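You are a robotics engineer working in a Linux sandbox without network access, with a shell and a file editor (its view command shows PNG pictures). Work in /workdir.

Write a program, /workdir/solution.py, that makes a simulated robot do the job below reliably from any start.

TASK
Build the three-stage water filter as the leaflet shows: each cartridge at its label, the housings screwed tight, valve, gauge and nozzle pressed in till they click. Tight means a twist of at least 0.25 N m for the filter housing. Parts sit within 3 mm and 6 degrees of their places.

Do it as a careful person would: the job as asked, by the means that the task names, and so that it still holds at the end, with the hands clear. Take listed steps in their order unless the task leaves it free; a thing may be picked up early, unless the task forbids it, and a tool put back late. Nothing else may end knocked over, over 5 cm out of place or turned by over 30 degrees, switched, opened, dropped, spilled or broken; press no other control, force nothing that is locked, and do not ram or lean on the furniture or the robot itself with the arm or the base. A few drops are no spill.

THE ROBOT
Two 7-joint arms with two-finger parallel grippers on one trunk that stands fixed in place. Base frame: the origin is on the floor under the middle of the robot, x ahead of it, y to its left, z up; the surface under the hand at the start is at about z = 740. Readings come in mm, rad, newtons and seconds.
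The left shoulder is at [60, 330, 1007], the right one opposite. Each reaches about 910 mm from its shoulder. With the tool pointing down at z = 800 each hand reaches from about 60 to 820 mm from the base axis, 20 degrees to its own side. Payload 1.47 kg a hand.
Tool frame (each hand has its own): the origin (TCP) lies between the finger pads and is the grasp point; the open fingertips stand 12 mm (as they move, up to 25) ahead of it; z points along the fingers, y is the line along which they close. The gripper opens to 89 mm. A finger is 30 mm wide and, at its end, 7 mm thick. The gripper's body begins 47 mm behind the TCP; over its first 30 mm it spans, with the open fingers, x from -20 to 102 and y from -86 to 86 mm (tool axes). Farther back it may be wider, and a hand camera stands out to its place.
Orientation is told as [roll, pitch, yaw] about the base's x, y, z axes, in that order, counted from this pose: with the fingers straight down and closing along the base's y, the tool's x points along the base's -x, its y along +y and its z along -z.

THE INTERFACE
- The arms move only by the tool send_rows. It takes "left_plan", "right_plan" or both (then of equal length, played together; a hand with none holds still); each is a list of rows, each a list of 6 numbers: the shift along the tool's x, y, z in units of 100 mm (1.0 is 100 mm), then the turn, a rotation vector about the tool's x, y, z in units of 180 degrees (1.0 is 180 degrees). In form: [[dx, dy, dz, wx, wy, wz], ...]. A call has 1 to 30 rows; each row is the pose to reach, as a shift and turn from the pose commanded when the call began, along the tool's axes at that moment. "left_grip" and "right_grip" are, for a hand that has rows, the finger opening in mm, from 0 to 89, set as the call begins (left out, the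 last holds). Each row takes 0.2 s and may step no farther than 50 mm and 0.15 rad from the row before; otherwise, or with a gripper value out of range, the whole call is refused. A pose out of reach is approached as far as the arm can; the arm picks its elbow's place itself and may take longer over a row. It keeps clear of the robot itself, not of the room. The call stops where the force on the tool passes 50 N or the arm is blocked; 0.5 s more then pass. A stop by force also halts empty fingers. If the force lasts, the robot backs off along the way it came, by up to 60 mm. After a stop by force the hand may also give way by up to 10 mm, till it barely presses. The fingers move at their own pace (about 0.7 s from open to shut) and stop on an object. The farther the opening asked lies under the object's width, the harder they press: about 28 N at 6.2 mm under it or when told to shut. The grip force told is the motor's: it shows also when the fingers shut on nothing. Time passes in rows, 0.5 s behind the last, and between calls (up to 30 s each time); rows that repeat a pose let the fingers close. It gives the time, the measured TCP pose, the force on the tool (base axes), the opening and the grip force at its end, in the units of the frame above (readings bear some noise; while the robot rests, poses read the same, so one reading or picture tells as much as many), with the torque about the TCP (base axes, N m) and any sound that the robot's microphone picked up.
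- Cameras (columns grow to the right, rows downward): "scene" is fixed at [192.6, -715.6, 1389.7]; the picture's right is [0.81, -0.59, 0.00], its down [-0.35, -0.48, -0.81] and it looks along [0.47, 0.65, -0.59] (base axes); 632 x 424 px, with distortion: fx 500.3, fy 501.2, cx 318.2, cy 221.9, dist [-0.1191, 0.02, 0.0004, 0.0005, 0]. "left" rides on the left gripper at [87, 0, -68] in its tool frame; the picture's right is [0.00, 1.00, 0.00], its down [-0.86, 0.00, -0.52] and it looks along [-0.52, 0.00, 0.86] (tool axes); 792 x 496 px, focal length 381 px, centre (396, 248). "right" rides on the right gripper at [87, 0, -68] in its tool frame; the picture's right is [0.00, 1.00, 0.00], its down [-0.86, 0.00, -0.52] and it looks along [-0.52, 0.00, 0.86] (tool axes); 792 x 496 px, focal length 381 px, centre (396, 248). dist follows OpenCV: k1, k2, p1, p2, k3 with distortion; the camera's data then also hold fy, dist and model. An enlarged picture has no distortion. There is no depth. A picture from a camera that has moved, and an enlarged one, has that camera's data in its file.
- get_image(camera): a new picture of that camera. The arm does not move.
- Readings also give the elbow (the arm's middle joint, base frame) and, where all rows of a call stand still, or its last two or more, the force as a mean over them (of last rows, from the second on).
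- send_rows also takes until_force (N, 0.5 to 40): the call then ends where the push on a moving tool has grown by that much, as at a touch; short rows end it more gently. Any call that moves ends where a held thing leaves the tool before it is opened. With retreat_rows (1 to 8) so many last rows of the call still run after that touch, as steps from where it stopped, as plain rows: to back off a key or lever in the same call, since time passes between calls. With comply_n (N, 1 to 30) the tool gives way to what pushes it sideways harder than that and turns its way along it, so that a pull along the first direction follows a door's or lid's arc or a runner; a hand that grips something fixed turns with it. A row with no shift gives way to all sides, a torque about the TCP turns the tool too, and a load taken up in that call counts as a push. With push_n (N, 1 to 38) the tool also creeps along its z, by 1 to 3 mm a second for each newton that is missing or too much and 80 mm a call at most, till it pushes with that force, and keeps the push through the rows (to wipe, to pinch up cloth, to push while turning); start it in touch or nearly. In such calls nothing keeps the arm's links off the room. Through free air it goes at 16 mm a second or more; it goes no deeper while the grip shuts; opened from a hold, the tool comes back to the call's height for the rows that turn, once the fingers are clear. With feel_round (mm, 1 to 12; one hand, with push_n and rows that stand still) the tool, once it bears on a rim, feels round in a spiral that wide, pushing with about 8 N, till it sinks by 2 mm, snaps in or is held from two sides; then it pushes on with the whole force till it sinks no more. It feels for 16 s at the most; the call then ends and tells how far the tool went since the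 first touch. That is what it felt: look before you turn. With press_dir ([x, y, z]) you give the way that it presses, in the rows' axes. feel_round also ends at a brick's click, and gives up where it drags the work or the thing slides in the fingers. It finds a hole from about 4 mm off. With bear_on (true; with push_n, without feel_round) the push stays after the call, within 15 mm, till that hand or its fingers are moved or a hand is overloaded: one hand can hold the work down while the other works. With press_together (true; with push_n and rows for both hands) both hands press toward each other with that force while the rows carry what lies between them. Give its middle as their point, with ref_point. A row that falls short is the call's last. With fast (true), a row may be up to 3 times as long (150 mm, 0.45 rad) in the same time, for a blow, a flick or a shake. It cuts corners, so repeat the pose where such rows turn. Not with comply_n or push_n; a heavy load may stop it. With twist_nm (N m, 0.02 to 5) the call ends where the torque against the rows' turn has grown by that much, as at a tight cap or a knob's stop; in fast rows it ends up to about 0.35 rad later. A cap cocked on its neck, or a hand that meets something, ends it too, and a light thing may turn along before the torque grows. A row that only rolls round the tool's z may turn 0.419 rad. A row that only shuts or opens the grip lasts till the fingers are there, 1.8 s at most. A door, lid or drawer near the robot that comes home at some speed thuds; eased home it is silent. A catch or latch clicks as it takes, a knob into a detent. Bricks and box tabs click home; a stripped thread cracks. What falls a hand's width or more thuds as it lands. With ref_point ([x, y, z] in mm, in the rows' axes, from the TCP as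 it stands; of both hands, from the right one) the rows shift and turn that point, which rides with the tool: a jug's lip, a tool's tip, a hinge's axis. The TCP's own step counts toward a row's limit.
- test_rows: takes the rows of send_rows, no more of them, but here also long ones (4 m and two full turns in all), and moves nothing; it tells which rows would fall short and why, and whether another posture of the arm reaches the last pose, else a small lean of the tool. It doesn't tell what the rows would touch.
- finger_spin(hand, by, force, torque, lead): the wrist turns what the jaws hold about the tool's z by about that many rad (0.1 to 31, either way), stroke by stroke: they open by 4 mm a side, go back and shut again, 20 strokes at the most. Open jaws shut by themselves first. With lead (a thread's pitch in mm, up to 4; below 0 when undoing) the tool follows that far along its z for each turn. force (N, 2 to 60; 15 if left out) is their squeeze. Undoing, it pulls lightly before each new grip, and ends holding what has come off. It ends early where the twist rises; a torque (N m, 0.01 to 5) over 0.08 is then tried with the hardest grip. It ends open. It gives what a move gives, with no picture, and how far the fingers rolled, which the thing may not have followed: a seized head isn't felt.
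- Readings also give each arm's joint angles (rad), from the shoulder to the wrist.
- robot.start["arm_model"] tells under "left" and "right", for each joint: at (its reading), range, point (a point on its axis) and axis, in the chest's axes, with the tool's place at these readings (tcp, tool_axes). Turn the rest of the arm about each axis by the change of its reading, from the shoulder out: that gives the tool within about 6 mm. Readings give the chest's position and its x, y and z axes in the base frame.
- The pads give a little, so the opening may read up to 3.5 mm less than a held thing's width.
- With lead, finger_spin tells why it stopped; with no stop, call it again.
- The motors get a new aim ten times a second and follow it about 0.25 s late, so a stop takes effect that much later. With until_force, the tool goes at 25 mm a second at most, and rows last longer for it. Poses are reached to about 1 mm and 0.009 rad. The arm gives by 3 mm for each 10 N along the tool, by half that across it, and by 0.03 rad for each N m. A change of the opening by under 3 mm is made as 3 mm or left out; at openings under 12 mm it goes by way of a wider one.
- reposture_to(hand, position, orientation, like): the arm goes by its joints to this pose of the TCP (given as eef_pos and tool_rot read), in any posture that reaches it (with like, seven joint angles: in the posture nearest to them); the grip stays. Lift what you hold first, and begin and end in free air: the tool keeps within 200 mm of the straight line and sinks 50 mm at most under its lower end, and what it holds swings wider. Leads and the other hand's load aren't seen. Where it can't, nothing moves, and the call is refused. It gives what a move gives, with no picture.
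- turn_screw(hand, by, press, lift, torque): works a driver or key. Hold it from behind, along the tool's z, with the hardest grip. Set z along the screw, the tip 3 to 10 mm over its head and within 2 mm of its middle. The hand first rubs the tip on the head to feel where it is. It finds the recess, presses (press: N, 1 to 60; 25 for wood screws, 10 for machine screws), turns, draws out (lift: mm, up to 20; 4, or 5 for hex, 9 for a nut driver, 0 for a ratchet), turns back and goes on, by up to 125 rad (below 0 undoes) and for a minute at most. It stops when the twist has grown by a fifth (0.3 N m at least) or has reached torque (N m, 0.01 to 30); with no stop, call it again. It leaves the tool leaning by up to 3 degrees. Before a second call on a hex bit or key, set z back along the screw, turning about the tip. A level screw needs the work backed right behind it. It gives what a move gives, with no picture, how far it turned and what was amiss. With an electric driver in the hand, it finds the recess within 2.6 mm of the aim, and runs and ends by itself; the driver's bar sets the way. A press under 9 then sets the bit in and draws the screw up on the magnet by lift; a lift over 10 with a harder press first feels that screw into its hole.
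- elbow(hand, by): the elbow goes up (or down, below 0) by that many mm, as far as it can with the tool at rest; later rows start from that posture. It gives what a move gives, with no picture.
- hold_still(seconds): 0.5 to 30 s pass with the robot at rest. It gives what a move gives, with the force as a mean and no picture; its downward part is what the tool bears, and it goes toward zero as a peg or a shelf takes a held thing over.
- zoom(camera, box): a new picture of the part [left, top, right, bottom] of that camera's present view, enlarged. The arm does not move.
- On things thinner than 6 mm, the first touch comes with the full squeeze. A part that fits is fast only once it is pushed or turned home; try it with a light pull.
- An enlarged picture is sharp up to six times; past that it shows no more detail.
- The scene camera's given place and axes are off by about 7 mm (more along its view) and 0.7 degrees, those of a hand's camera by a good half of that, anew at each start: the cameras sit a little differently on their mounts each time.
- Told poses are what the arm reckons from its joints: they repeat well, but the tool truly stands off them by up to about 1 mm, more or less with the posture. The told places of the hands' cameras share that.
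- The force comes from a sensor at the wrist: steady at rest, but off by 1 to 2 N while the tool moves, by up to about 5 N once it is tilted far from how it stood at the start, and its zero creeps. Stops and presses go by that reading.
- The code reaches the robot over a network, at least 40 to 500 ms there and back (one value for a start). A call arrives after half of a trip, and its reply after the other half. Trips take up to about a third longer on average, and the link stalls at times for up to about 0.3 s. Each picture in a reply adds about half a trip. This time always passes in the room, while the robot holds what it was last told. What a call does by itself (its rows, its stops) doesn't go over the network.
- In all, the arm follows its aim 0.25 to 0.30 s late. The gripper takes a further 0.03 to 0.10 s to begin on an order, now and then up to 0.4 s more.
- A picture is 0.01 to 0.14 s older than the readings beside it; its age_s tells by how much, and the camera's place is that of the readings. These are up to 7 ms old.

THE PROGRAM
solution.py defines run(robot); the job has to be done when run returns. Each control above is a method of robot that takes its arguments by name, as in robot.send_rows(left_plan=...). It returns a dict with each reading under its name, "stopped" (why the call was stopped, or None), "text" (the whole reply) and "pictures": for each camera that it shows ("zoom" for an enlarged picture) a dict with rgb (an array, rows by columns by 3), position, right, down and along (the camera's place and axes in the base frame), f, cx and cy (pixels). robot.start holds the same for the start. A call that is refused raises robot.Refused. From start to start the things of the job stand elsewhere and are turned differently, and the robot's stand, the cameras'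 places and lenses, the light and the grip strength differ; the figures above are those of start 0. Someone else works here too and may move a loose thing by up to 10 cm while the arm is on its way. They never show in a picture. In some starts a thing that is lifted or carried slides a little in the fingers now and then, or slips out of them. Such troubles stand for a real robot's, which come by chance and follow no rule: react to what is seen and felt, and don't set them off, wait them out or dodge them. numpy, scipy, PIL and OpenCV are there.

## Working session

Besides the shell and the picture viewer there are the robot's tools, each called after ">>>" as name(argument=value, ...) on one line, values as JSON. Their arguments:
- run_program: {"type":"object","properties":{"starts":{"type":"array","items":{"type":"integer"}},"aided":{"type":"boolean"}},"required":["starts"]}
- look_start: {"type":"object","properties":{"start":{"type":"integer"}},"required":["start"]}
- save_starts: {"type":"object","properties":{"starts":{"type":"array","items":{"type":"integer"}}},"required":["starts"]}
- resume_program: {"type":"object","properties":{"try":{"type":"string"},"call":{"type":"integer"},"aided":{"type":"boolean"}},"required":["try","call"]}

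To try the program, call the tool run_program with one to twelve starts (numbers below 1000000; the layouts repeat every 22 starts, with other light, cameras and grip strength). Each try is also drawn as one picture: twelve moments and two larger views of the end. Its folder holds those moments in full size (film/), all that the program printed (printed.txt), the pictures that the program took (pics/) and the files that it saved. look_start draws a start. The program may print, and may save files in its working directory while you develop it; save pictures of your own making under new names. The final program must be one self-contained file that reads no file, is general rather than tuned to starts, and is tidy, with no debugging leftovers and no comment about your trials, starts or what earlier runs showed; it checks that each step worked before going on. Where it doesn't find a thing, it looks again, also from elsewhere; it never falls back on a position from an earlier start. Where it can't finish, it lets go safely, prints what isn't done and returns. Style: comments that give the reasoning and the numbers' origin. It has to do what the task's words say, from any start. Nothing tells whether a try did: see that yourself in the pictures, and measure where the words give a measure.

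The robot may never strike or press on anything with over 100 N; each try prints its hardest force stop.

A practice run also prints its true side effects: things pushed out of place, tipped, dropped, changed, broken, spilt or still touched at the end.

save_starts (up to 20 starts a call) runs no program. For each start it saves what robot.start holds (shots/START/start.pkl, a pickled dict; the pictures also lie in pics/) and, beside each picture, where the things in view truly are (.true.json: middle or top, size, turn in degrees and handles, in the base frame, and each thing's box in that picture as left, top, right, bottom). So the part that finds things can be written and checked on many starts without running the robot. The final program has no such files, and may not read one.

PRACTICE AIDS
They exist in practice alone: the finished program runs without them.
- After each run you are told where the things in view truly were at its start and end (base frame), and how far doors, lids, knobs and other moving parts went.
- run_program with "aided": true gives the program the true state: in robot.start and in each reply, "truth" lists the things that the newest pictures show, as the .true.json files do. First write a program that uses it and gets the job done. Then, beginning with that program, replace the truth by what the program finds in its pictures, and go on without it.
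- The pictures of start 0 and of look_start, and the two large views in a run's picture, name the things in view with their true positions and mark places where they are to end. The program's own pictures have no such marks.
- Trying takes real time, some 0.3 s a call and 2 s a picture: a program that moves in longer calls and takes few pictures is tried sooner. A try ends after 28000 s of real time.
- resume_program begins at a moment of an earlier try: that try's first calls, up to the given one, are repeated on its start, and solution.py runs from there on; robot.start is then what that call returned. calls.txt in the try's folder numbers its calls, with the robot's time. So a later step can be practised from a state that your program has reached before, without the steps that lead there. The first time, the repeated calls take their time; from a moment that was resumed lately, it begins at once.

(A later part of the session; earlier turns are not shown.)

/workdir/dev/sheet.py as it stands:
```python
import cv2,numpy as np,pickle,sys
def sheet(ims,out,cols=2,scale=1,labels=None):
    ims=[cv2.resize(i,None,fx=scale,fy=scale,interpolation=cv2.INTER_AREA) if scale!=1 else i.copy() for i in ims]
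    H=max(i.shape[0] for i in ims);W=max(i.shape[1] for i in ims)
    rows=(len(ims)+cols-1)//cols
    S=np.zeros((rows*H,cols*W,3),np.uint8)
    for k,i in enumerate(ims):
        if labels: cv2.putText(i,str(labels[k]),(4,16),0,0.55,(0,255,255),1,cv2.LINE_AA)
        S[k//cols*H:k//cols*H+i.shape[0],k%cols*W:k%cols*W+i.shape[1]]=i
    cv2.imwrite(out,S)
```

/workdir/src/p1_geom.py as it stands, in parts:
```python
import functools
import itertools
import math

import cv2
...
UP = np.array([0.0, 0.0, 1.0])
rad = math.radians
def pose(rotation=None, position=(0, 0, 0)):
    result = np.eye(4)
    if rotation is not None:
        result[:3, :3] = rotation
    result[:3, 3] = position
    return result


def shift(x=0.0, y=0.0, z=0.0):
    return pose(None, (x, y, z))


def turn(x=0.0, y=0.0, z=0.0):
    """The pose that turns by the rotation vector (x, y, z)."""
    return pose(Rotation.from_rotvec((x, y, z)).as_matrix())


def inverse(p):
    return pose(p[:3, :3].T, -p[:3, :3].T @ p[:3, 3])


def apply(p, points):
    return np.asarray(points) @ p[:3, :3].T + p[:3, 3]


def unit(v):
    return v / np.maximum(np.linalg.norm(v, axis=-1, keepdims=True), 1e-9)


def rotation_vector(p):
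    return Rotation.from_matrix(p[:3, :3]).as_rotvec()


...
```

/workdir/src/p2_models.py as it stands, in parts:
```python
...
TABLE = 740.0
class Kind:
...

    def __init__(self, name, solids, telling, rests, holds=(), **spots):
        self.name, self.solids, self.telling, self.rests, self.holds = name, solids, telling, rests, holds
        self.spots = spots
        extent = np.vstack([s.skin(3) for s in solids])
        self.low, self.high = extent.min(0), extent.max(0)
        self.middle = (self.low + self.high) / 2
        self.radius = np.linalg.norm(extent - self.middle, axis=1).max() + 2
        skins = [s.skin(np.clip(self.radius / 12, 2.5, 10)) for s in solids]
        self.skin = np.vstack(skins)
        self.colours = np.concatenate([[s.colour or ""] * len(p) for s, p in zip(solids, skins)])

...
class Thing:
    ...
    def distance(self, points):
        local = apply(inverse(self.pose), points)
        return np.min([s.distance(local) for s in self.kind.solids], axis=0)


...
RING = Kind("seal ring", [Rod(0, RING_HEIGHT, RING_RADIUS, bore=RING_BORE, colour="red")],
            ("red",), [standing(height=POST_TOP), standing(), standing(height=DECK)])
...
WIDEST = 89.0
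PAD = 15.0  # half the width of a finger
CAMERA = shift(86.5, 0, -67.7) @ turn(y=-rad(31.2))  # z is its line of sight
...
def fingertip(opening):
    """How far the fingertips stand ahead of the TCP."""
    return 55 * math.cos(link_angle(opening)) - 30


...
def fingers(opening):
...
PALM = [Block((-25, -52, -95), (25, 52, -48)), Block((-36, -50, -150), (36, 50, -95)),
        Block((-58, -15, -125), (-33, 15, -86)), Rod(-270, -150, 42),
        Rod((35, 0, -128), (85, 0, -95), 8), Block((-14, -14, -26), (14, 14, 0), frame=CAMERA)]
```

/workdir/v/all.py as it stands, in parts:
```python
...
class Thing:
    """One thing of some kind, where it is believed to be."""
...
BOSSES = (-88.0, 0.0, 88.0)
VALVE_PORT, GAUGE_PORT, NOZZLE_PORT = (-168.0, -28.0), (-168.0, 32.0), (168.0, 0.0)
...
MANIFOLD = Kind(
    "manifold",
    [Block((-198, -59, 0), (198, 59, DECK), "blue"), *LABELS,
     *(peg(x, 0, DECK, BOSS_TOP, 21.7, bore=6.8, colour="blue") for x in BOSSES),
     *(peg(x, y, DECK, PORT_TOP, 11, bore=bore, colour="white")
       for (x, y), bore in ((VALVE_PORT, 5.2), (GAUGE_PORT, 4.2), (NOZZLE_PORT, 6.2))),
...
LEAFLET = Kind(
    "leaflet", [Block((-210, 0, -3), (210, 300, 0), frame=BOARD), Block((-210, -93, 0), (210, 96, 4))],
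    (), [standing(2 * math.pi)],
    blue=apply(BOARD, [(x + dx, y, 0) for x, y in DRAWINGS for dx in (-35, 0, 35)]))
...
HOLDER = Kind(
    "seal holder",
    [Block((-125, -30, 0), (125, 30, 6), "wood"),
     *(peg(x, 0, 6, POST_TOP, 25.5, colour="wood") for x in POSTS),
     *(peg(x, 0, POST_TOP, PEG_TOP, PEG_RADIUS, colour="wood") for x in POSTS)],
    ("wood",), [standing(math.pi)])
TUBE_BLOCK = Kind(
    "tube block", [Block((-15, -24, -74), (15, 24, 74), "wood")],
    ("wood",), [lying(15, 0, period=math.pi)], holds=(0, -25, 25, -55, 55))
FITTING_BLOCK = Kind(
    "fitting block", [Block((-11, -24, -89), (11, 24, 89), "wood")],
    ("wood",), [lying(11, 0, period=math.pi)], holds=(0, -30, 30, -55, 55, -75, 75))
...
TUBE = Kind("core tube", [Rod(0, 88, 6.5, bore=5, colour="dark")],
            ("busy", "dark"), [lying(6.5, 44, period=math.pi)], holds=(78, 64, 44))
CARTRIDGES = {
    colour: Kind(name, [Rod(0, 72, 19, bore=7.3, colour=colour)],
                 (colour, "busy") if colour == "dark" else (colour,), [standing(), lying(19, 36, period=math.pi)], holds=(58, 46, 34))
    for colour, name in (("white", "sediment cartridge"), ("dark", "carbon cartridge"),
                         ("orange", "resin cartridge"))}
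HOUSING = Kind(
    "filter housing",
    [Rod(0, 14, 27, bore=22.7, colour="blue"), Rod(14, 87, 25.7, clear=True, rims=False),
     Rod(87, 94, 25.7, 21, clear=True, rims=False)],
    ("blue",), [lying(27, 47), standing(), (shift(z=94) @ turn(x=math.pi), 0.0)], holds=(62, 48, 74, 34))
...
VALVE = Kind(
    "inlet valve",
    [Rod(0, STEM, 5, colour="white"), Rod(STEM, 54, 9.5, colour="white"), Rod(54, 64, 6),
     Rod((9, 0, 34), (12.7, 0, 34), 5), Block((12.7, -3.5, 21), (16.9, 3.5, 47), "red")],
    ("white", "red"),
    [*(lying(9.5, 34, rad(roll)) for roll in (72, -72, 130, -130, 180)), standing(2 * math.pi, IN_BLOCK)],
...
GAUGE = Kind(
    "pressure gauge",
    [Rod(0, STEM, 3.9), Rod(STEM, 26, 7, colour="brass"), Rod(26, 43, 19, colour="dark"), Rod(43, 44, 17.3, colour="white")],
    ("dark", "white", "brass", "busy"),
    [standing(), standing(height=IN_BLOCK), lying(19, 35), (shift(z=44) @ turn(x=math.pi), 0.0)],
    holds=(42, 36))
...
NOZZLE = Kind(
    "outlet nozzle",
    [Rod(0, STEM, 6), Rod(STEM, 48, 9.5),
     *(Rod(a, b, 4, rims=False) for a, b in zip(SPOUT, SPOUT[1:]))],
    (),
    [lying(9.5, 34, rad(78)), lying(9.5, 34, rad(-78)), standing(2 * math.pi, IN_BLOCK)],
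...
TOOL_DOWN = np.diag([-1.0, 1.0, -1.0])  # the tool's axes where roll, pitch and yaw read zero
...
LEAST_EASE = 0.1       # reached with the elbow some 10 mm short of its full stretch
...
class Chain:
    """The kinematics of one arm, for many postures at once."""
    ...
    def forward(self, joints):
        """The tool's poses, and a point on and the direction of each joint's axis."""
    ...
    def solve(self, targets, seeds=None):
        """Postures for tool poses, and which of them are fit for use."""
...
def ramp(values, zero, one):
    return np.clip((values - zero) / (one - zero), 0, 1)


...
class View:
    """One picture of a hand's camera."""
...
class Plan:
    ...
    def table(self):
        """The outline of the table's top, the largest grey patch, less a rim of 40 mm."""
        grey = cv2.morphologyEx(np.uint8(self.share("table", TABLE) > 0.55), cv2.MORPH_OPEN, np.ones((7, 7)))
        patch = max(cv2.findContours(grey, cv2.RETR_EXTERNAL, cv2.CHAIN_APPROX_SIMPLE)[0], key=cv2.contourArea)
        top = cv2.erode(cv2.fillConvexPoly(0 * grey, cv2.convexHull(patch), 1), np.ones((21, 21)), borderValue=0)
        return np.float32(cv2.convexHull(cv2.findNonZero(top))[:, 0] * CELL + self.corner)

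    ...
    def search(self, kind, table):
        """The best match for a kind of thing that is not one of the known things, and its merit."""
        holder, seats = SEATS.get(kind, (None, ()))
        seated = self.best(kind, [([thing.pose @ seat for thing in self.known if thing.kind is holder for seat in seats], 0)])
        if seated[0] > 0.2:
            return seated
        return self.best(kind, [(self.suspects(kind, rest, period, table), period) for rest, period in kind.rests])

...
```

```bash
cd /workdir && cat > src/p5_arm.py <<'E'


# ---------------------------------------------------------------------------
# Moving.
# ---------------------------------------------------------------------------

GIVE = 0.3  # mm by which the arm yields to each newton


class Trouble(Exception):
    """A step went otherwise than planned. The job then looks again and tries anew."""


def raised(where, height):
    return shift(z=height) @ where


def apart(a, b):
    return np.linalg.norm(a[:3, 3] - b[:3, 3])


class Arm:
    """One arm, with its latest readings and what it holds."""

    def __init__(self, robot, name):
        self.robot, self.name = robot, name
        start = robot.start
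        chest = pose(Rotation.from_matrix(np.transpose(start["chest axes"])).as_matrix(), start["chest position"])
        self.chain = Chain(start["arm_model"][name], chest)
        self.side = 1 if name == "left" else -1
        self.mounting = np.eye(4)        # how the camera truly sits, against how it is told to
        self.load, self.held = None, None  # the thing in the fingers, and its pose in the tool frame
        self.clicks = 0
        self.read(start)

    def read(self, reply):
        def reading(name):
            return np.array(reply[f"{self.name}_{name}"], float)

        self.pose = pose(Rotation.from_euler("xyz", reading("tool_rot")).as_matrix() @ TOOL_DOWN, reading("eef_pos"))
        self.joints, self.force = reading("joint angles"), reading("wrist_force")
        self.opening = float(reading("grip_width"))
        if self.load:
            self.load.pose = self.pose @ self.held

    def call(self, control, **arguments):
        """Calls a control of the robot and says why it stopped, if it did."""
        reply = getattr(self.robot, control)(**arguments)
        self.read(reply)
        self.clicks += bool(re.search("heard.*(snap|click)", reply["text"]))
        stopped = reply["stopped"] or ""
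        if "left the tool" in stopped and self.load:
            name, self.load = self.load.kind.name, None
            raise Trouble(f"the {name} left the fingers")
        if "passed its limit" in stopped or "blocked" in stopped:
            raise Trouble(stopped)
        return stopped

    def follow(self, poses, grip=None, **options):
        """Goes through some poses, one row each."""
        steps = [inverse(self.pose) @ p for p in poses]
        options[self.name + "_plan"] = [[*(s[:3, 3] / 100).tolist(), *(rotation_vector(s) / math.pi).tolist()] for s in steps]
        if grip is not None:
            options[self.name + "_grip"] = float(grip)
        return self.call("send_rows", **options)

    def line(self, target, step=30.0, **options):
        """Goes straight to a pose, by `step` mm a row (a row takes 0.2 s)."""
        for _ in range(10):
            way = inverse(self.pose) @ target
            count = math.ceil(max(apart(self.pose, target) / step, np.linalg.norm(rotation_vector(way)) / 0.12, 1))
            stopped = self.follow([self.pose @ shift(*way[:3, 3] * i / count) @ turn(*rotation_vector(way) * i / count)
                                   for i in range(1, min(count, 30) + 1)], **options)
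            if stopped or count <= 30:
                break
        return stopped

    def settle(self, target):
        """Takes up what a move has left short through friction in the joints."""
        for _ in range(3):
            if apart(self.pose, target) > 0.35 or np.linalg.norm(rotation_vector(inverse(self.pose) @ target)) > 0.004:
                self.line(target, 5)

    def touch(self, target, force, step=1.2):
        """Goes straight toward a pose till it is held up, and says whether it was. A stop comes
        0.25 s late, in which rows of 1.2 mm add 5 N. As the force reads off while the arm moves,
        a stop counts only if the push is still there at rest."""
        before = self.force
        for _ in range(4):
            if not self.line(target, step, until_force=force):
                return np.linalg.norm(self.force - before) > force
            if np.linalg.norm(self.force - before) > force / 2:
                break
        return True

    def grip(self, opening):
        self.follow([self.pose], np.clip(opening, 0, WIDEST))

    def swing(self, target, joints):
        """Goes by the joints to a pose, in the posture that was planned."""
        self.call("reposture_to", hand=self.name, position=target[:3, 3].tolist(), like=joints.tolist(),
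                  orientation=Rotation.from_matrix(target[:3, :3] @ TOOL_DOWN).as_euler("xyz").tolist())

    def picture(self):
        return View(self.robot.get_image(camera=self.name)["pictures"][self.name], self)
E
cat > src/p6_plan.py <<'E'


# ---------------------------------------------------------------------------
# Planning: where the arms have room, how a thing can be gripped, and the ways
# between two postures.
# ---------------------------------------------------------------------------

AMPLE = 20.0       # the room kept on the way; more is not measured
OVER_TABLE = 1.5   # left under the fingertips; the tool stands off its reading by up to 1 mm
FOREARM = 62.0     # radius
LEANS = [rad(sign * angle) for angle in (15, 30, 40, 50, 60, 75, 90, 110, 130) for sign in (1, -1)] + [0.0]
ROUND = [turn(z=rad(angle)) for angle in range(0, 360, 15)]

Grip = collections.namedtuple("Grip", "cost tool held width")
Stance = collections.namedtuple("Stance", "cost arm tool joints opening")
Move = collections.namedtuple("Move", "cost thing grip pick put")


@functools.lru_cache(None)
def probe(opening):
    """Points on the hand, and how far each has to stay from things: more where they are sparse."""
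    parts = [(solid, 4, 1.5) if isinstance(solid, Block) else (solid, 8, 3.5) for solid in fingers(opening)]
    parts += [(solid, 12, 7.0) for solid in PALM]
    skins = [solid.skin(step) for solid, step, _ in parts]
    return np.vstack(skins), np.concatenate([[need] * len(skin) for skin, (_, _, need) in zip(skins, parts)])


def body(arm, tools, joints, opening, load=None):
    """Points on the hand, its load and the forearm in some postures, and the room that each needs."""
    points, needs = probe(round(opening))
    if load is not None:
        points, needs = np.vstack([points, load]), np.concatenate([needs, np.ones(len(load))])
    tools = np.reshape(tools, (-1, 4, 4))
    hand = points @ tools[:, :3, :3].transpose(0, 2, 1) + tools[:, None, :3, 3]
    _, links, _ = arm.chain.forward(joints)
    forearm = np.linspace(links[:, 3], links[:, 4], 9, axis=1)
    return np.hstack([hand, forearm]), np.concatenate([needs, [FOREARM] * 9])


def width_at(pads, thing_points):
    """The middle and the width of what lies between the pads, given the pose of their centre."""
    x, y, z = apply(inverse(pads), thing_points).T
    y = y[(np.abs(x) < PAD) & (z < PAD) & (z > PAD - 44)]
    return ((y.max() + y.min()) / 2, y.max() - y.min()) if len(y) else (0, 0)


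def rod_grips(thing):
    """The ways to grip a thing across its axis."""
    kind = thing.kind
    upright = abs(thing.pose[2, 2]) > 0.85
    ends = [thing.pose]
    if kind.reversible and not upright:
        ends.append(thing.pose @ shift(z=2 * kind.middle[2]) @ turn(x=math.pi))
    for where in ends:
        skin = apply(where, kind.skin)
        level = math.atan2(where[2, 1], where[2, 0])
        spins = ([(0, spin) for spin in ROUND] if upright else
                 [(0.6 * abs(roll), turn(z=level + half + rad(14 * roll))) for half in (0, math.pi) for roll in (0, 1, -1)])
        for (penalty, spin), lean, (rank, height) in itertools.product(spins, LEANS, enumerate(kind.holds)):
            pads = where @ shift(z=height) @ spin @ pose(TOOL_DOWN) @ turn(y=lean)
            if pads[2, 2] > 0.05 or abs(lean) > rad(95) and (upright or kind.reversible):
                continue
            # The pads' centre goes over the place of the hold, as low as the table lets their corners.
            reach = width_at(pads, skin)[1] / 2 + 11
            lift = max(0, TABLE + OVER_TABLE - pads[2, 3] + np.abs(pads[2, :3]) @ (PAD, reach, PAD))
            if np.abs(lift * pads[2, ::2][:2]).max() > PAD - 3:
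                continue
            pads = raised(pads, lift)
            middle, width = width_at(pads, skin)
            tool = pads @ shift(0, middle, PAD - fingertip(min(width, WIDEST)))
            held = inverse(tool) @ where
            # The camera should see the thing's lower end from the side, to aim it at its place.
            sight = np.linalg.norm(np.cross(unit(held[:3, 3] - CAMERA[:3, 3]), held[:3, 2]))
            if 5 < width < WIDEST - 12:
                yield Grip(0.3 * rank + penalty + ramp(sight, 0.5, 0.2), tool, held, width)


class Room:
    """The things on the table as obstacles, and what the arms can do among them."""

    def __init__(self, arms, things, level):
        self.arms, self.things, self.level = arms, things, level

    def gaps(self, points, needs, without=()):
        """For each posture, by how much it keeps off the things, and off the table."""
        gaps = np.full(points.shape[:2], AMPLE)
        needs = np.broadcast_to(needs, gaps.shape)
        under = points[..., 2] - needs
        for thing in self.things:
            if thing not in without:
                near = under < thing.skin[:, 2].max() + AMPLE
                near[near] = np.linalg.norm(points[near] - thing.middle, axis=1) < thing.kind.radius + needs[near] + AMPLE
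                if near.any():
                    gaps[near] = np.minimum(gaps[near], thing.distance(points[near]) - needs[near])
        return gaps.min(1), under.min(1) - self.level

    def reachable(self, arm, tools, rise):
        """For the tool poses that an arm reaches, also from `rise` above: the strain, index and posture."""
        tools = np.reshape(tools, (-1, 4, 4))
        joints, good = arm.chain.solve(tools)
        strain = np.zeros(len(tools))
        if good.any():
            higher, fine = arm.chain.solve(raised(tools[good], rise), joints[good])
            ease = np.minimum(arm.chain.ease(joints[good]), arm.chain.ease(higher))
            strain[good] = (ramp(ease, 0.2, LEAST_EASE) + 0.15 * np.abs(joints[good, 4]) + 0.1 * np.abs(joints[good, 2])
                            + ramp(np.abs(joints[good, 6]), 2.6, 3) * 0.5 + 0.4 * (1 + tools[good, 2, 2]))
            good[good] = fine
        return sorted(((strain[i], i, joints[i]) for i in np.flatnonzero(good)), key=lambda entry: entry[0])

    def stance(self, arm, tool, joints, width, strain, without):
        """An arm at a tool pose with its fingers open round something, if they have room for that."""
        for play, penalty in ((14, 0), (7, 0.6)):
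            opening = min(width + play, WIDEST)
            (gap,), (over,) = self.gaps(*body(arm, tool, joints, opening), without)
            if gap > 0 and over > -1:
                return Stance(strain + penalty + 0.8 * ramp(gap, 6, 0), arm, tool, joints, opening)
        return None

    def best_stance(self, arm, tools, width, rise, without, costs=None):
        """The easiest of some tool poses."""
        best = None
        for strain, i, joints in sorted(((s + (costs[i] if costs else 0), i, q) for s, i, q in self.reachable(arm, tools, rise)),
                                        key=lambda entry: entry[0]):
            if best and best.cost <= strain:
                break
            stance = self.stance(arm, tools[i], joints, width, strain, without)
            if stance and (not best or stance.cost < best.cost):
                best = stance
        return best

    def picks(self, thing):
        """The grips of a thing that some arm can reach, the cheapest first."""
        grips = list(thing.kind.grips(thing))
        found = [(grips[i].cost + strain, arm, grips[i], joints) for arm in self.arms if grips
                 for strain, i, joints in self.reachable(arm, [grip.tool for grip in grips], 80)]
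        return sorted(found, key=lambda entry: entry[0])

    def pick(self, thing, cost, arm, grip, joints):
        """The stance for a grip, if the open hand touches neither the thing nor its neighbours."""
        stance = self.stance(arm, grip.tool, joints, grip.width, cost, [thing])
        if stance and thing.kind is not RING:
            points, needs = probe(round(stance.opening))
            if (thing.distance(apply(grip.tool, points)) - needs).min() < 0:
                return None
        return stance

    def move(self, thing, put):
        """The cheapest way to take a thing somewhere. put(arm, grip) finds the stance there; it is
        the same for all grips that hold the thing's axis alike."""
        best, puts = None, {}
        for cost, arm, grip, joints in self.picks(thing):
            if best and best.cost <= cost + 0.1:
                break
            key = arm, *np.round(grip.held[:3, 2], 2), *np.round(grip.held[:3, 3])
            if key not in puts:
                puts[key] = put(arm, grip)
            if puts[key] and (not best or cost + puts[key].cost < best.cost):
                pick = self.pick(thing, cost, arm, grip, joints)
                if pick and (not best or pick.cost + puts[key].cost < best.cost):
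                    best = Move(pick.cost + puts[key].cost, thing, grip, pick, puts[key])
        return best

    def clearance(self, arm, tools, joints):
        """The room round an arm as it is now, with its load, in some postures."""
        load = apply(arm.held, arm.load.kind.skin) if arm.load else None
        return np.minimum(*self.gaps(*body(arm, tools, joints, arm.opening, load), [arm.load]))

    def clear_above(self, arm, tool, joints):
        """The lowest pose straight above this one that has ample room, or else has most, and its posture."""
        tools = np.array([raised(tool, height) for height in range(0, 201, 20)])
        postures, good = arm.chain.solve(tools, joints)
        good[0] = True
        best = np.minimum(np.where(good, self.clearance(arm, tools, postures), -np.inf), AMPLE - 1).argmax()
        return tools[best], postures[best]

    def route(self, arm, goal):
        """Postures that lead from the arm's own to `goal`, with room all along the straight lines
        between their joint angles: the shortest way over some stops that lie higher or nearer."""
        ends = np.array([arm.joints, goal])
        seeds = np.repeat([*ends, ends.mean(0)], 8, 0)
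        tools = arm.chain.forward(seeds)[0]
        inward = unit((arm.chain.shoulder - tools[:, :3, 3]) * (1, 1, 0))
        for tool, way, (up, back) in zip(tools, inward, itertools.cycle(itertools.product((50, 120, 220, 330), (0, 140)))):
            tool[:3, 3] += up * UP + back * way
        stops, good = arm.chain.solve(tools, seeds)
        stops = np.vstack([ends, stops[good], arm.chain.solve(parking(arm))[0]])
        least = min(self.clearance(arm, arm.chain.forward(ends)[0], ends).min() - 3, AMPLE / 2)
        lengths = np.linalg.norm((stops[:, None] - stops) * (1, 1, 0.7, 1, 0.4, 0.4, 0.15), axis=2)

        def free(a, b):
            postures = np.linspace(stops[a], stops[b], int(lengths[a, b] / 0.04) + 3)
            return all(self.clearance(arm, arm.chain.forward(some)[0], some).min() > least
                       for some in (postures[::4], postures))

        heap, done = [(0, 0, [0])], set()
        while heap:
            _, length, path = heapq.heappop(heap)
            here = path[-1]
            if here in done or here and not free(path[-2], here):
                continue
            if here == 1:
                return stops[path[1:]]
            done.add(here)
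            for onward in set(range(len(stops))) - done:
                longer = length + lengths[here, onward] + 0.1
                heapq.heappush(heap, (longer + lengths[onward, 1], longer, path + [onward]))
        raise Trouble(f"the {arm.name} arm has no free way to its goal")


def parking(arm):
    """Beside the robot's chest: out of the other arm's way and sight, and above the leaflet."""
    return shift(250, 480 * arm.side, 1130) @ turn(z=math.pi) @ pose(TOOL_DOWN)
E
python - <<'E'
p='/workdir/src/p1_geom.py'; s=open(p).read()
s=s.replace("import functools\nimport itertools\nimport math\n","import collections\nimport functools\nimport heapq\nimport itertools\nimport math\nimport re\n")
open(p,'w').write(s)
p='/workdir/src/p2_models.py'; s=open(p).read()
s=s.replace("rests, holds=(), **spots):","rests, holds=(), **spots):").replace('''        self.spots = spots
''','''        self.spots = spots
        self.reversible = any(period == math.pi for _, period in rests)  # both ends are alike
''')
open(p,'w').write(s)
p='/workdir/src/p6_plan.py'; s=open(p).read()
s=s.replace("grips = list(thing.kind.grips(thing))","grips = list(rod_grips(thing))")
open(p,'w').write(s)
E
sleep 200; cat v/o1.txt v/o2.txt
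```

```text
0: M 0.36 -> [640.3 -29.9] -90.0 0.74 ll56 sh48 fb77 tb49 sr71 sr67 sr66 sc75 cc51 rc87 fh49 fh47 fh42 iv43 pg54 on52 ct32 ct27 ct27 34s
1: M 0.42 -> [641.2  70.5] -90.0 0.75 ll57 sh56 fb68 tb49 sr77 sr76 sr75 sc71 cc48 rc74 fh54 fh50 fh50 iv41 pg51 on47 ct38 ct32 ct30 34s
2: M 0.58 -> [ 640.6 -130.5] -90.0 0.75 ll56 sh55 fb82 tb58 sr75 sr74 sr72 sc72 cc46 rc83 fh54 fh48 fh40 iv48 pg34 on61 ct33 ct30 ct29 33s
3: M 0.58 -> [638.3 -30.4] -90.1 0.74 ll56(3!) sh67 fb77 tb56 sr79 sr79 sr77 sc75 cc51 rc74 fh55 fh53 fh52 iv46 pg62 on25 ct41 ct39 ct39 33s
4: M 0.44 -> [640.6 -29.8] -90.0 0.78 ll60 sh63 fb76 tb55 sr85 sr82 sr81 sc71 cc51 rc72 fh56 fh54 fh54 iv52 pg52 on51 ct32 ct30 ct29 33s
5: M 0.35 -> [639.8 -29.3] -90.0 0.72 ll56 sh63 fb76 tb52 sr83 sr82 sr82 sc64 cc44 rc64 fh46 fh46 fh45 iv45 pg54 on52 ct39 ct33 ct31 34s
6: M 0.46 -> [640.2 -81. ] -90.1 0.75 ll56 sh57 fb70 tb54 sr83 sr81 sr80 sc73 cc45 rc83 fh54 fh54 fh52 iv48 pg55 on50(5!) ct46 ct37 ct34 31s
7: M 0.30 -> [ 641.  -130.6] -90.1 0.76 ll57 sh66 fb81 tb65 sr86 sr86 sr85 sc62 cc56 rc83 fh52 fh52 fh49 iv50 pg28 on56 ct38 ct36 ct35 33s
8: M 0.63 -> [ 609.5 -320.2] 90.0 0.78 ll58 sh62 fb78 tb60 sr87 sr82 sr79 sc66 cc59 rc86 fh62 fh58 fh53 iv46 pg57 on50 ct38 ct33 ct31 29s
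9: M 0.49 -> [639.8 -30.9] -90.0 0.76 ll60 sh60 fb75 tb53 sr81 sr78 sr77 sc69 cc50 rc79 fh56 fh50 fh49 iv50 pg54 on49 ct33 ct28 ct27 32s
11: M 0.48 -> [640.  -80.3] -90.0 0.74 ll57 sh51 fb78 tb52 sr72 sr72 sr71 sc67 cc49 rc86 fh55 fh55 fh42 iv45 pg54 on53 ct31 ct28 ct26 33s
12: M 0.40 -> [639.2  69.1] -90.1 0.77 ll60 sh63 fb70 tb61 sr84 sr82 sr82 sc72 cc47 rc83 fh48 fh47 fh46 iv48 pg59 on34 ct49 ct47 ct42 33s
13: M 0.36 -> [640.4  70.1] -90.0 0.76 ll57 sh52 fb72 tb44 sr76 sr75 sr74 sc68 cc44 rc72 fh56 fh53 fh50 iv47 pg52 on55 ct36 ct31 ct29 35s
14: M 0.43 -> [641.2  19.9] -90.0 0.78 ll64 sh58 fb84 tb45 sr84 sr81 sr80 sc68 cc44 rc86 fh58 fh58 fh54 iv43 pg57 on53 ct42 ct33 ct29 35s
15: M 0.39 -> [640.1 -30.8] -90.1 0.76 ll60 sh62 fb78 tb53 sr80 sr80 sr79 sc72 cc44 rc74 fh50 fh48 fh47 iv43 pg33 on52 ct36 ct33 ct31 35s
16: M 0.26 -> [640.8 -30. ] -90.0 0.76 ll60 sh61 fb75 tb54 sr81 sr81 sr80 sc75 cc55 rc84 fh59 fh56 fh48 iv53 pg56 on57 ct34 ct32 ct32 35s
17: M 0.48 -> [639.9 -29.9] -90.0 0.72 ll53 sh48 fb74 tb42 sr70 sr70 sr70 sc70 cc44 rc86 fh48 fh47 fh45 iv43 pg55 on51 ct32 ct28 ct25 32s
18: M 0.40 -> [640.4  68.6] -90.0 0.78 ll64 sh63 fb76 tb55 sr83 sr82 sr81 sc68 cc50 rc78 fh57 fh51 fh51 iv51 pg61 on49 ct38 ct36 ct33 34s
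19: M 0.58 -> [639.2 -30.1] -90.0 0.75 ll57 sh60 fb79 tb54 sr77 sr76 sr73 sc76 cc47 rc80 fh44 fh43 fh40 iv44 pg54 on53 ct32 ct30 ct26 33s
20: M 0.39 -> [639.6  69.8] -90.0 0.78 ll57 sh66 fb75 tb57 sr86 sr84 sr79 sc73 cc49 rc84 fh57 fh51 fh47 iv51 pg58 on60 ct42 ct40 ct38 32s
```

```bash
cd /workdir && sleep 45; tail -n1 v/o1.txt v/o2.txt; cat > dev/t6.py <<'E'
exec(open('/workdir/dev/lib.py').read())
KINDS={k.name:k for k in [MANIFOLD,LEAFLET,HOLDER,FITTING_BLOCK,TUBE_BLOCK,RING,TUBE,*CARTRIDGES.values(),HOUSING,VALVE,GAUGE,NOZZLE]}
class R:
    def __init__(s,n): s.start=pickle.load(open(f'/workdir/shots/{n}/start.pkl','rb'))
def setup(n):
    K,table,m=pickle.load(open(f'/workdir/data/w{n}.pkl','rb')); r=R(n)
    arms=[Arm(r,'left'),Arm(r,'right')]; things=[Thing(KINDS[k],p) for k,p in K]
    return arms,things,table
def lean(T): return round(math.degrees(math.acos(-T[2,2])))
if __name__=='__main__':
  for n in map(int,sys.argv[1:]):
    arms,things,table=setup(n); room=Room(arms,things,TABLE); M=things[0].pose; s=f'{n}:'; t0=time.time()
    for t,x in zip([t for t in things if t.kind is RING],BOSSES): t.pose=M@shift(x,0,30); t.fitted=True
    early={k:any(room.pick(t,*p) for p in room.picks(t)) for k in(VALVE,GAUGE,NOZZLE) for t in things if t.kind is k}
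    steps=[(TUBE,shift(x,0,30),30) for x in BOSSES]+[(k,shift(x,0,44),90) for k,x in zip(CARTRIDGES.values(),BOSSES)]+[(HOUSING,shift(x,0,41),92) for x in BOSSES]+[(k,shift(*p,41.5),30) for k,p in((VALVE,VALVE_PORT),(GAUGE,GAUGE_PORT),(NOZZLE,NOZZLE_PORT))]
    for k,seat,rise in steps:
        seat=M@seat; best=None
        for t in things:
            if t.kind is k and not t.fitted:
                m=room.move(t,lambda arm,g: room.best_stance(arm,[seat@r@inverse(g.held) for r in ROUND],g.width,rise,[t])); last=t
                if m and(not best or m.cost<best.cost): best=m
        s+=f' {k.name[0]}{k.name.split()[-1][0]}'
        if best: s+=f'{best.pick.arm.name[0].upper()}{lean(best.pick.tool)}/{lean(best.put.tool)}({best.cost:.1f})'; last=best.thing
        else: s+='-NONE'+('' if any(room.pick(last,*p) for p in room.picks(last)) else '-nopick'+('' if early.get(k,1) else '-never'))
        last.pose=seat@shift(z={HOUSING:-7,VALVE:-9.5,GAUGE:-9.5}.get(k,0)); last.fitted=True
    print(s,f'{time.time()-t0:.0f}s',flush=True)
E
export OMP_NUM_THREADS=1; (python dev/t6.py 0 1 2 3 4 5 6 7 8 9 10 > v/o1.txt 2>&1 &) ; python dev/t6.py 11 12 13 14 15 16 17 18 19 20 21 > v/o2.txt 2>&1; sleep 15; cat v/o1.txt v/o2.txt
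```

```text
==> v/o1.txt <==
10: M 0.50 -> [641.5 -31.6] -90.1 0.73 ll59 sh59 fb81 tb50 sr80 sr80 sr80 sc74 cc42 rc77 fh51 fh48 fh42 iv33(4!) pg55 on45 ct36 ct26 ct23 32s

==> v/o2.txt <==
21: M 0.56 -> [638.8 -29.9] -90.0 0.69 ll57(4!) sh51 fb76 tb46 sr68 sr66 sr65 sc63 cc42 rc63 fh53 fh43 fh40 iv42 pg50 on42(3!) ct31 ct27 ct22 32s
0: ctR15/15(0.1) ctR15/15(0.1) ctR15/15(0.1) scL15/15(0.1) ccL30/30(0.2) rcL15/15(0.2) fhL0/0(0.0) fhL60/30(0.4) fhL30/60(0.5) iv-NONE pgR40/40(1.4) onR50/40(0.4) 12s
Traceback (most recent call last):
  File "/workdir/dev/t6.py", line 23, in <module>
    if best: s+=f'{best.pick.arm.name[0].upper()}{lean(best.pick.tool)}/{lean(best.put.tool)}({best.cost:.1f})'; last=best.thing
                                                                         ~~~~^^^^^^^^^^^^^^^
  File "/workdir/dev/t6.py", line 9, in lean
    def lean(T): return round(math.degrees(math.acos(-T[2,2])))
                                           ~~~~~~~~~^^^^^^^^^
ValueError: math domain error
11: ctR15/15(0.1) ctR15/15(0.1) ctR15/15(0.1) scL0/0(0.0) ccL15/15(0.1) rcR15/15(0.1) fhL15/15(0.1) fhL50/40(0.5) fhL0/90(0.8) ivR30/60(0.5) pgR30/30(0.7) on-NONE-nopick-never 11s
12: ctR30/30(0.2) ctR15/15(0.1) ctR15/15(0.1) scL0/0(0.0) ccL15/15(0.1) rcL15/15(0.1) fhL40/50(0.5) fhL30/60(0.6) fhL14/90(2.6) iv-NONE pg-NONE-nopick onR40/40(0.8) 21s
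13: ctR30/30(0.2) ctR15/15(0.1) ctR15/15(0.1) scL0/0(0.0) ccL15/15(0.1) rcL15/15(0.1) fhL15/75(0.8) fhL50/40(0.5) fhL20/75(1.2) iv-NONE-nopick-never pg-NONE-nopick on-NONE-nopick-never 21s
14: ctR15/15(0.1) ctR15/15(0.1) ctR15/15(0.1) scL0/0(0.0) ccL0/0(0.0) rcR0/0(0.0) fhL30/60(0.4) fhL15/75(0.7) fhL0/90(0.9) ivL15/75(2.9) pg-NONE on-NONE 16s
Traceback (most recent call last):
  File "/workdir/dev/t6.py", line 23, in <module>
    if best: s+=f'{best.pick.arm.name[0].upper()}{lean(best.pick.tool)}/{lean(best.put.tool)}({best.cost:.1f})'; last=best.thing
                                                  ~~~~^^^^^^^^^^^^^^^^
  File "/workdir/dev/t6.py", line 9, in lean
    def lean(T): return round(math.degrees(math.acos(-T[2,2])))
                                           ~~~~~~~~~^^^^^^^^^
ValueError: math domain error
```

```bash
cd /workdir && sed -i 's/math.acos(-T\[2,2\])/math.acos(min(1,-T[2,2]))/' dev/t6.py; export OMP_NUM_THREADS=1; (python dev/t6.py 0 1 2 3 4 5 6 7 8 9 10 > v/o1.txt 2>&1 &) ; python dev/t6.py 11 12 13 14 15 16 17 18 19 20 21 > v/o2.txt 2>&1; sleep 15; cat v/o1.txt v/o2.txt
```

```text
0: ctR15/15(0.1) ctR15/15(0.1) ctR15/15(0.1) scL15/15(0.1) ccL30/30(0.2) rcL15/15(0.2) fhL0/0(0.0) fhL60/30(0.4) fhL30/60(0.5) iv-NONE pgR40/40(1.4) onR50/40(0.4) 10s
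1: ctR30/30(0.2) ctR15/15(0.1) ctR15/15(0.1) scL0/0(0.0) ccL30/30(0.2) rcL15/15(0.1) fhL30/60(0.5) fhR60/30(0.8) fhL30/60(0.7) iv-NONE-nopick-never pgL30/30(1.2) on-NONE-nopick-never 15s
2: ctR15/15(0.1) ctR15/15(0.0) ctR15/15(0.1) scL15/15(0.1) ccL30/30(0.2) rcR0/0(0.0) fhL15/15(0.1) fhR60/30(0.5) fhL15/75(0.6) ivR14/90(2.7) pg-NONE on-NONE-nopick-never 10s
3: ctR15/15(0.1) ctR15/15(0.1) ctR15/15(0.1) scL0/0(0.0) ccL15/15(0.1) rcL15/15(0.1) fhL50/40(0.4) fhL0/90(0.9) fhL0/90(1.0) iv-NONE pg-NONE onR40/40(0.9) 19s
4: ctR15/15(0.1) ctR15/15(0.1) ctR15/15(0.1) scL0/0(0.0) ccL15/15(0.1) rcL30/30(0.2) fhL15/75(0.8) fhL0/90(0.9) fhL0/90(0.8) ivL30/60(1.3) pgR15/15(1.3) on-NONE-nopick-never 13s
5: ctR15/15(0.1) ctR15/15(0.1) ctR15/15(0.1) scL15/15(0.1) ccL15/15(0.1) rcR15/15(0.1) fhL30/60(0.4) fhL60/30(0.5) fhL20/75(1.3) iv-NONE-nopick pgR40/40(1.2) on-NONE-nopick-never 21s
6: ctR15/15(0.1) ctR15/15(0.1) ctR15/15(0.1) scL15/15(0.1) ccL15/15(0.1) rcR0/0(0.0) fhL60/30(0.5) fhL30/60(0.6) fhL60/30(0.5) iv-NONE-nopick-never pgR15/15(0.7) onR14/90(3.4) 19s
7: ctR15/15(0.1) ctR15/15(0.0) ctR15/15(0.0) scR0/0(0.0) ccL30/30(0.2) rcR0/0(0.0) fhL40/50(0.4) fhL40/50(0.7) fhL0/90(1.1) iv-NONE-nopick-never pg-NONE-nopick-never onR40/50(0.4) 17s
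8: ctR15/15(0.1) ctR30/30(0.2) ctL30/30(0.2) scR15/15(0.1) ccR0/0(0.0) rcR30/30(0.2) fhR30/60(1.0) fhR14/90(4.6) fh-NONE iv-NONE pgR0/0(0.0) onL30/60(0.6) 21s
9: ctR15/15(0.1) ctR15/15(0.1) ctR15/15(0.1) scL0/0(0.0) ccL15/15(0.1) rcL15/15(0.2) fhL30/60(0.5) fhL40/50(0.9) fhL14/90(1.5) ivR40/50(0.5) pgR40/40(1.2) onR40/50(0.4) 11s
10: ctR15/15(0.1) ctR15/15(0.1) ctR15/15(0.1) scL0/0(0.0) ccL15/15(0.1) rcR0/0(0.0) fhL60/30(0.5) fhL0/90(0.9) fhL0/90(0.8) iv-NONE pgR40/40(1.3) on-NONE-nopick-never 14s
11: ctR15/15(0.1) ctR15/15(0.1) ctR15/15(0.1) scL0/0(0.0) ccL15/15(0.1) rcR15/15(0.1) fhL15/15(0.1) fhL50/40(0.5) fhL0/90(0.8) ivR30/60(0.5) pgR30/30(0.7) on-NONE-nopick-never 10s
12: ctR30/30(0.2) ctR15/15(0.1) ctR15/15(0.1) scL0/0(0.0) ccL15/15(0.1) rcL15/15(0.1) fhL40/50(0.5) fhL30/60(0.6) fhL14/90(2.6) iv-NONE pg-NONE-nopick onR40/40(0.8) 23s
13: ctR30/30(0.2) ctR15/15(0.1) ctR15/15(0.1) scL0/0(0.0) ccL15/15(0.1) rcL15/15(0.1) fhL15/75(0.8) fhL50/40(0.5) fhL20/75(1.2) iv-NONE-nopick-never pg-NONE-nopick on-NONE-nopick-never 23s
14: ctR15/15(0.1) ctR15/15(0.1) ctR15/15(0.1) scL0/0(0.0) ccL0/0(0.0) rcR0/0(0.0) fhL30/60(0.4) fhL15/75(0.7) fhL0/90(0.9) ivL15/75(2.9) pg-NONE on-NONE 18s
15: ctR15/15(0.1) ctR15/15(0.1) ctR15/15(0.1) scL0/0(0.0) ccL15/15(0.1) rcR15/15(0.1) fhL15/75(0.5) fhL0/90(0.9) fhL42/50(1.1) iv-NONE-nopick-never pg-NONE-nopick-never on-NONE 16s
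16: ctR15/15(0.1) ctR15/15(0.1) ctR15/15(0.1) scL0/0(0.0) ccL15/15(0.1) rcR0/0(0.0) fhL50/40(0.3) fhL60/30(0.6) fhL0/90(0.8) iv-NONE pgR15/15(1.0) on-NONE-nopick-never 17s
17: ctR15/15(0.1) ctR15/15(0.1) ctR15/15(0.1) scL0/0(0.0) ccL15/15(0.1) rcR0/0(0.0) fhL15/15(0.1) fhL50/40(0.4) fhL0/90(0.8) iv-NONE-nopick pg-NONE onR50/40(1.0) 13s
18: ctR30/30(0.2) ctR15/15(0.1) ctR15/15(0.1) scL0/0(0.0) ccL15/15(0.1) rcR0/0(0.0) fhL30/60(0.5) fhL50/40(0.6) fhL40/50(0.6) iv-NONE-nopick-never pg-NONE onR30/30(0.5) 19s
19: ctR15/15(0.1) ctR15/15(0.1) ctR15/15(0.1) scL15/15(0.1) ccL15/15(0.1) rcR0/0(0.0) fhL30/60(0.4) fhL50/40(0.7) fhL30/60(1.1) iv-NONE pgR40/40(1.2) on-NONE-nopick-never 18s
20: ctR30/30(0.2) ctR15/15(0.1) ctR15/15(0.1) scL15/15(0.1) ccL15/15(0.1) rcL15/15(0.1) fhL40/50(0.5) fhL50/40(0.6) fhL0/90(0.8) ivL0/90(1.4) pgL40/40(0.9) on-NONE-nopick-never 17s
21: ctR15/15(0.1) ctR15/15(0.1) ctR15/15(0.1) scL0/0(0.0) ccL15/15(0.1) rcL15/15(0.1) fhR40/50(0.5) fhL50/40(0.5) fhL30/60(0.5) iv-NONE pgR40/40(1.3) on-NONE-nopick-never 11s
```

```bash
cd /workdir && cat > dev/t7.py <<'E'
exec(open('/workdir/dev/t6.py').read().split("if __name__")[0])
def top(things,extra=(),box=(640,-420,960,260),s=1.1):
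    im=np.full((int((box[2]-box[0])*s),int((box[3]-box[1])*s),3),235,np.uint8)
    col={'blue':(200,100,30),'wood':(90,160,200),'red':(0,0,220),'white':(150,150,150),'dark':(30,30,30),'orange':(0,120,255)}
    for t in things:
        P=t.skin; o=np.argsort(P[:,2])
        for p,c in zip(P[o],t.kind.colours[o]): cv2.circle(im,(int((box[3]-p[1])*s),int((box[2]-p[0])*s)),int(2 if t.kind.radius<60 else 5),col.get(c,(90,130,90)),-1)
    for P in extra:
        for p in P: cv2.circle(im,(int((box[3]-p[1])*s),int((box[2]-p[0])*s)),1,(255,0,255),-1)
    return im
if __name__=='__main__':
  ims=[];lab=[]
  for n in (1,2,4,5,6,7,10,11,13,15,16,18,19,20,21):
    arms,things,table=setup(n); room=Room(arms,things,TABLE); s=f'{n}'
    for t in things:
        if t.kind in(VALVE,GAUGE,NOZZLE):
            P=room.picks(t)
            if not any(room.pick(t,*p) for p in P):
                s+=f' {t.kind.name.split()[1]}:{len(P)}'
                for a in arms:
                    d=(t.middle-a.chain.shoulder)[:2]; s+=f' {np.linalg.norm(d):.0f}@{math.degrees(math.acos(abs(unit(d)@t.pose[:2,2]))):.0f}'
    print(s); ims.append(top(things,box=(660,-400,940,120),s=1)); lab.append(s)
  sheet(ims,'v/a.png',cols=3,labels=lab)
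E
python dev/t7.py
```

```text
1 valve:42 700@84 783@32 nozzle:0 900@36 803@81
2 gauge:18 933@52 760@7 nozzle:0 1012@70 782@69
4 nozzle:0 970@30 864@72
5 nozzle:84 854@67 687@64
6 valve:0 947@30 814@73 nozzle:85 907@14 631@32
7 valve:0 974@17 801@60 gauge:134 862@21 679@27
10 nozzle:22 894@41 717@6
11 nozzle:0 1016@84 817@56
13 valve:32 737@63 771@65 nozzle:0 910@24 876@68
15 valve:20 765@78 712@49 gauge:28 862@39 677@10
16 nozzle:84 844@70 699@60
18 valve:80 761@79 724@49
19 nozzle:32 918@15 715@31
20 nozzle:80 797@78 713@51
21 nozzle:21 919@37 725@8
```

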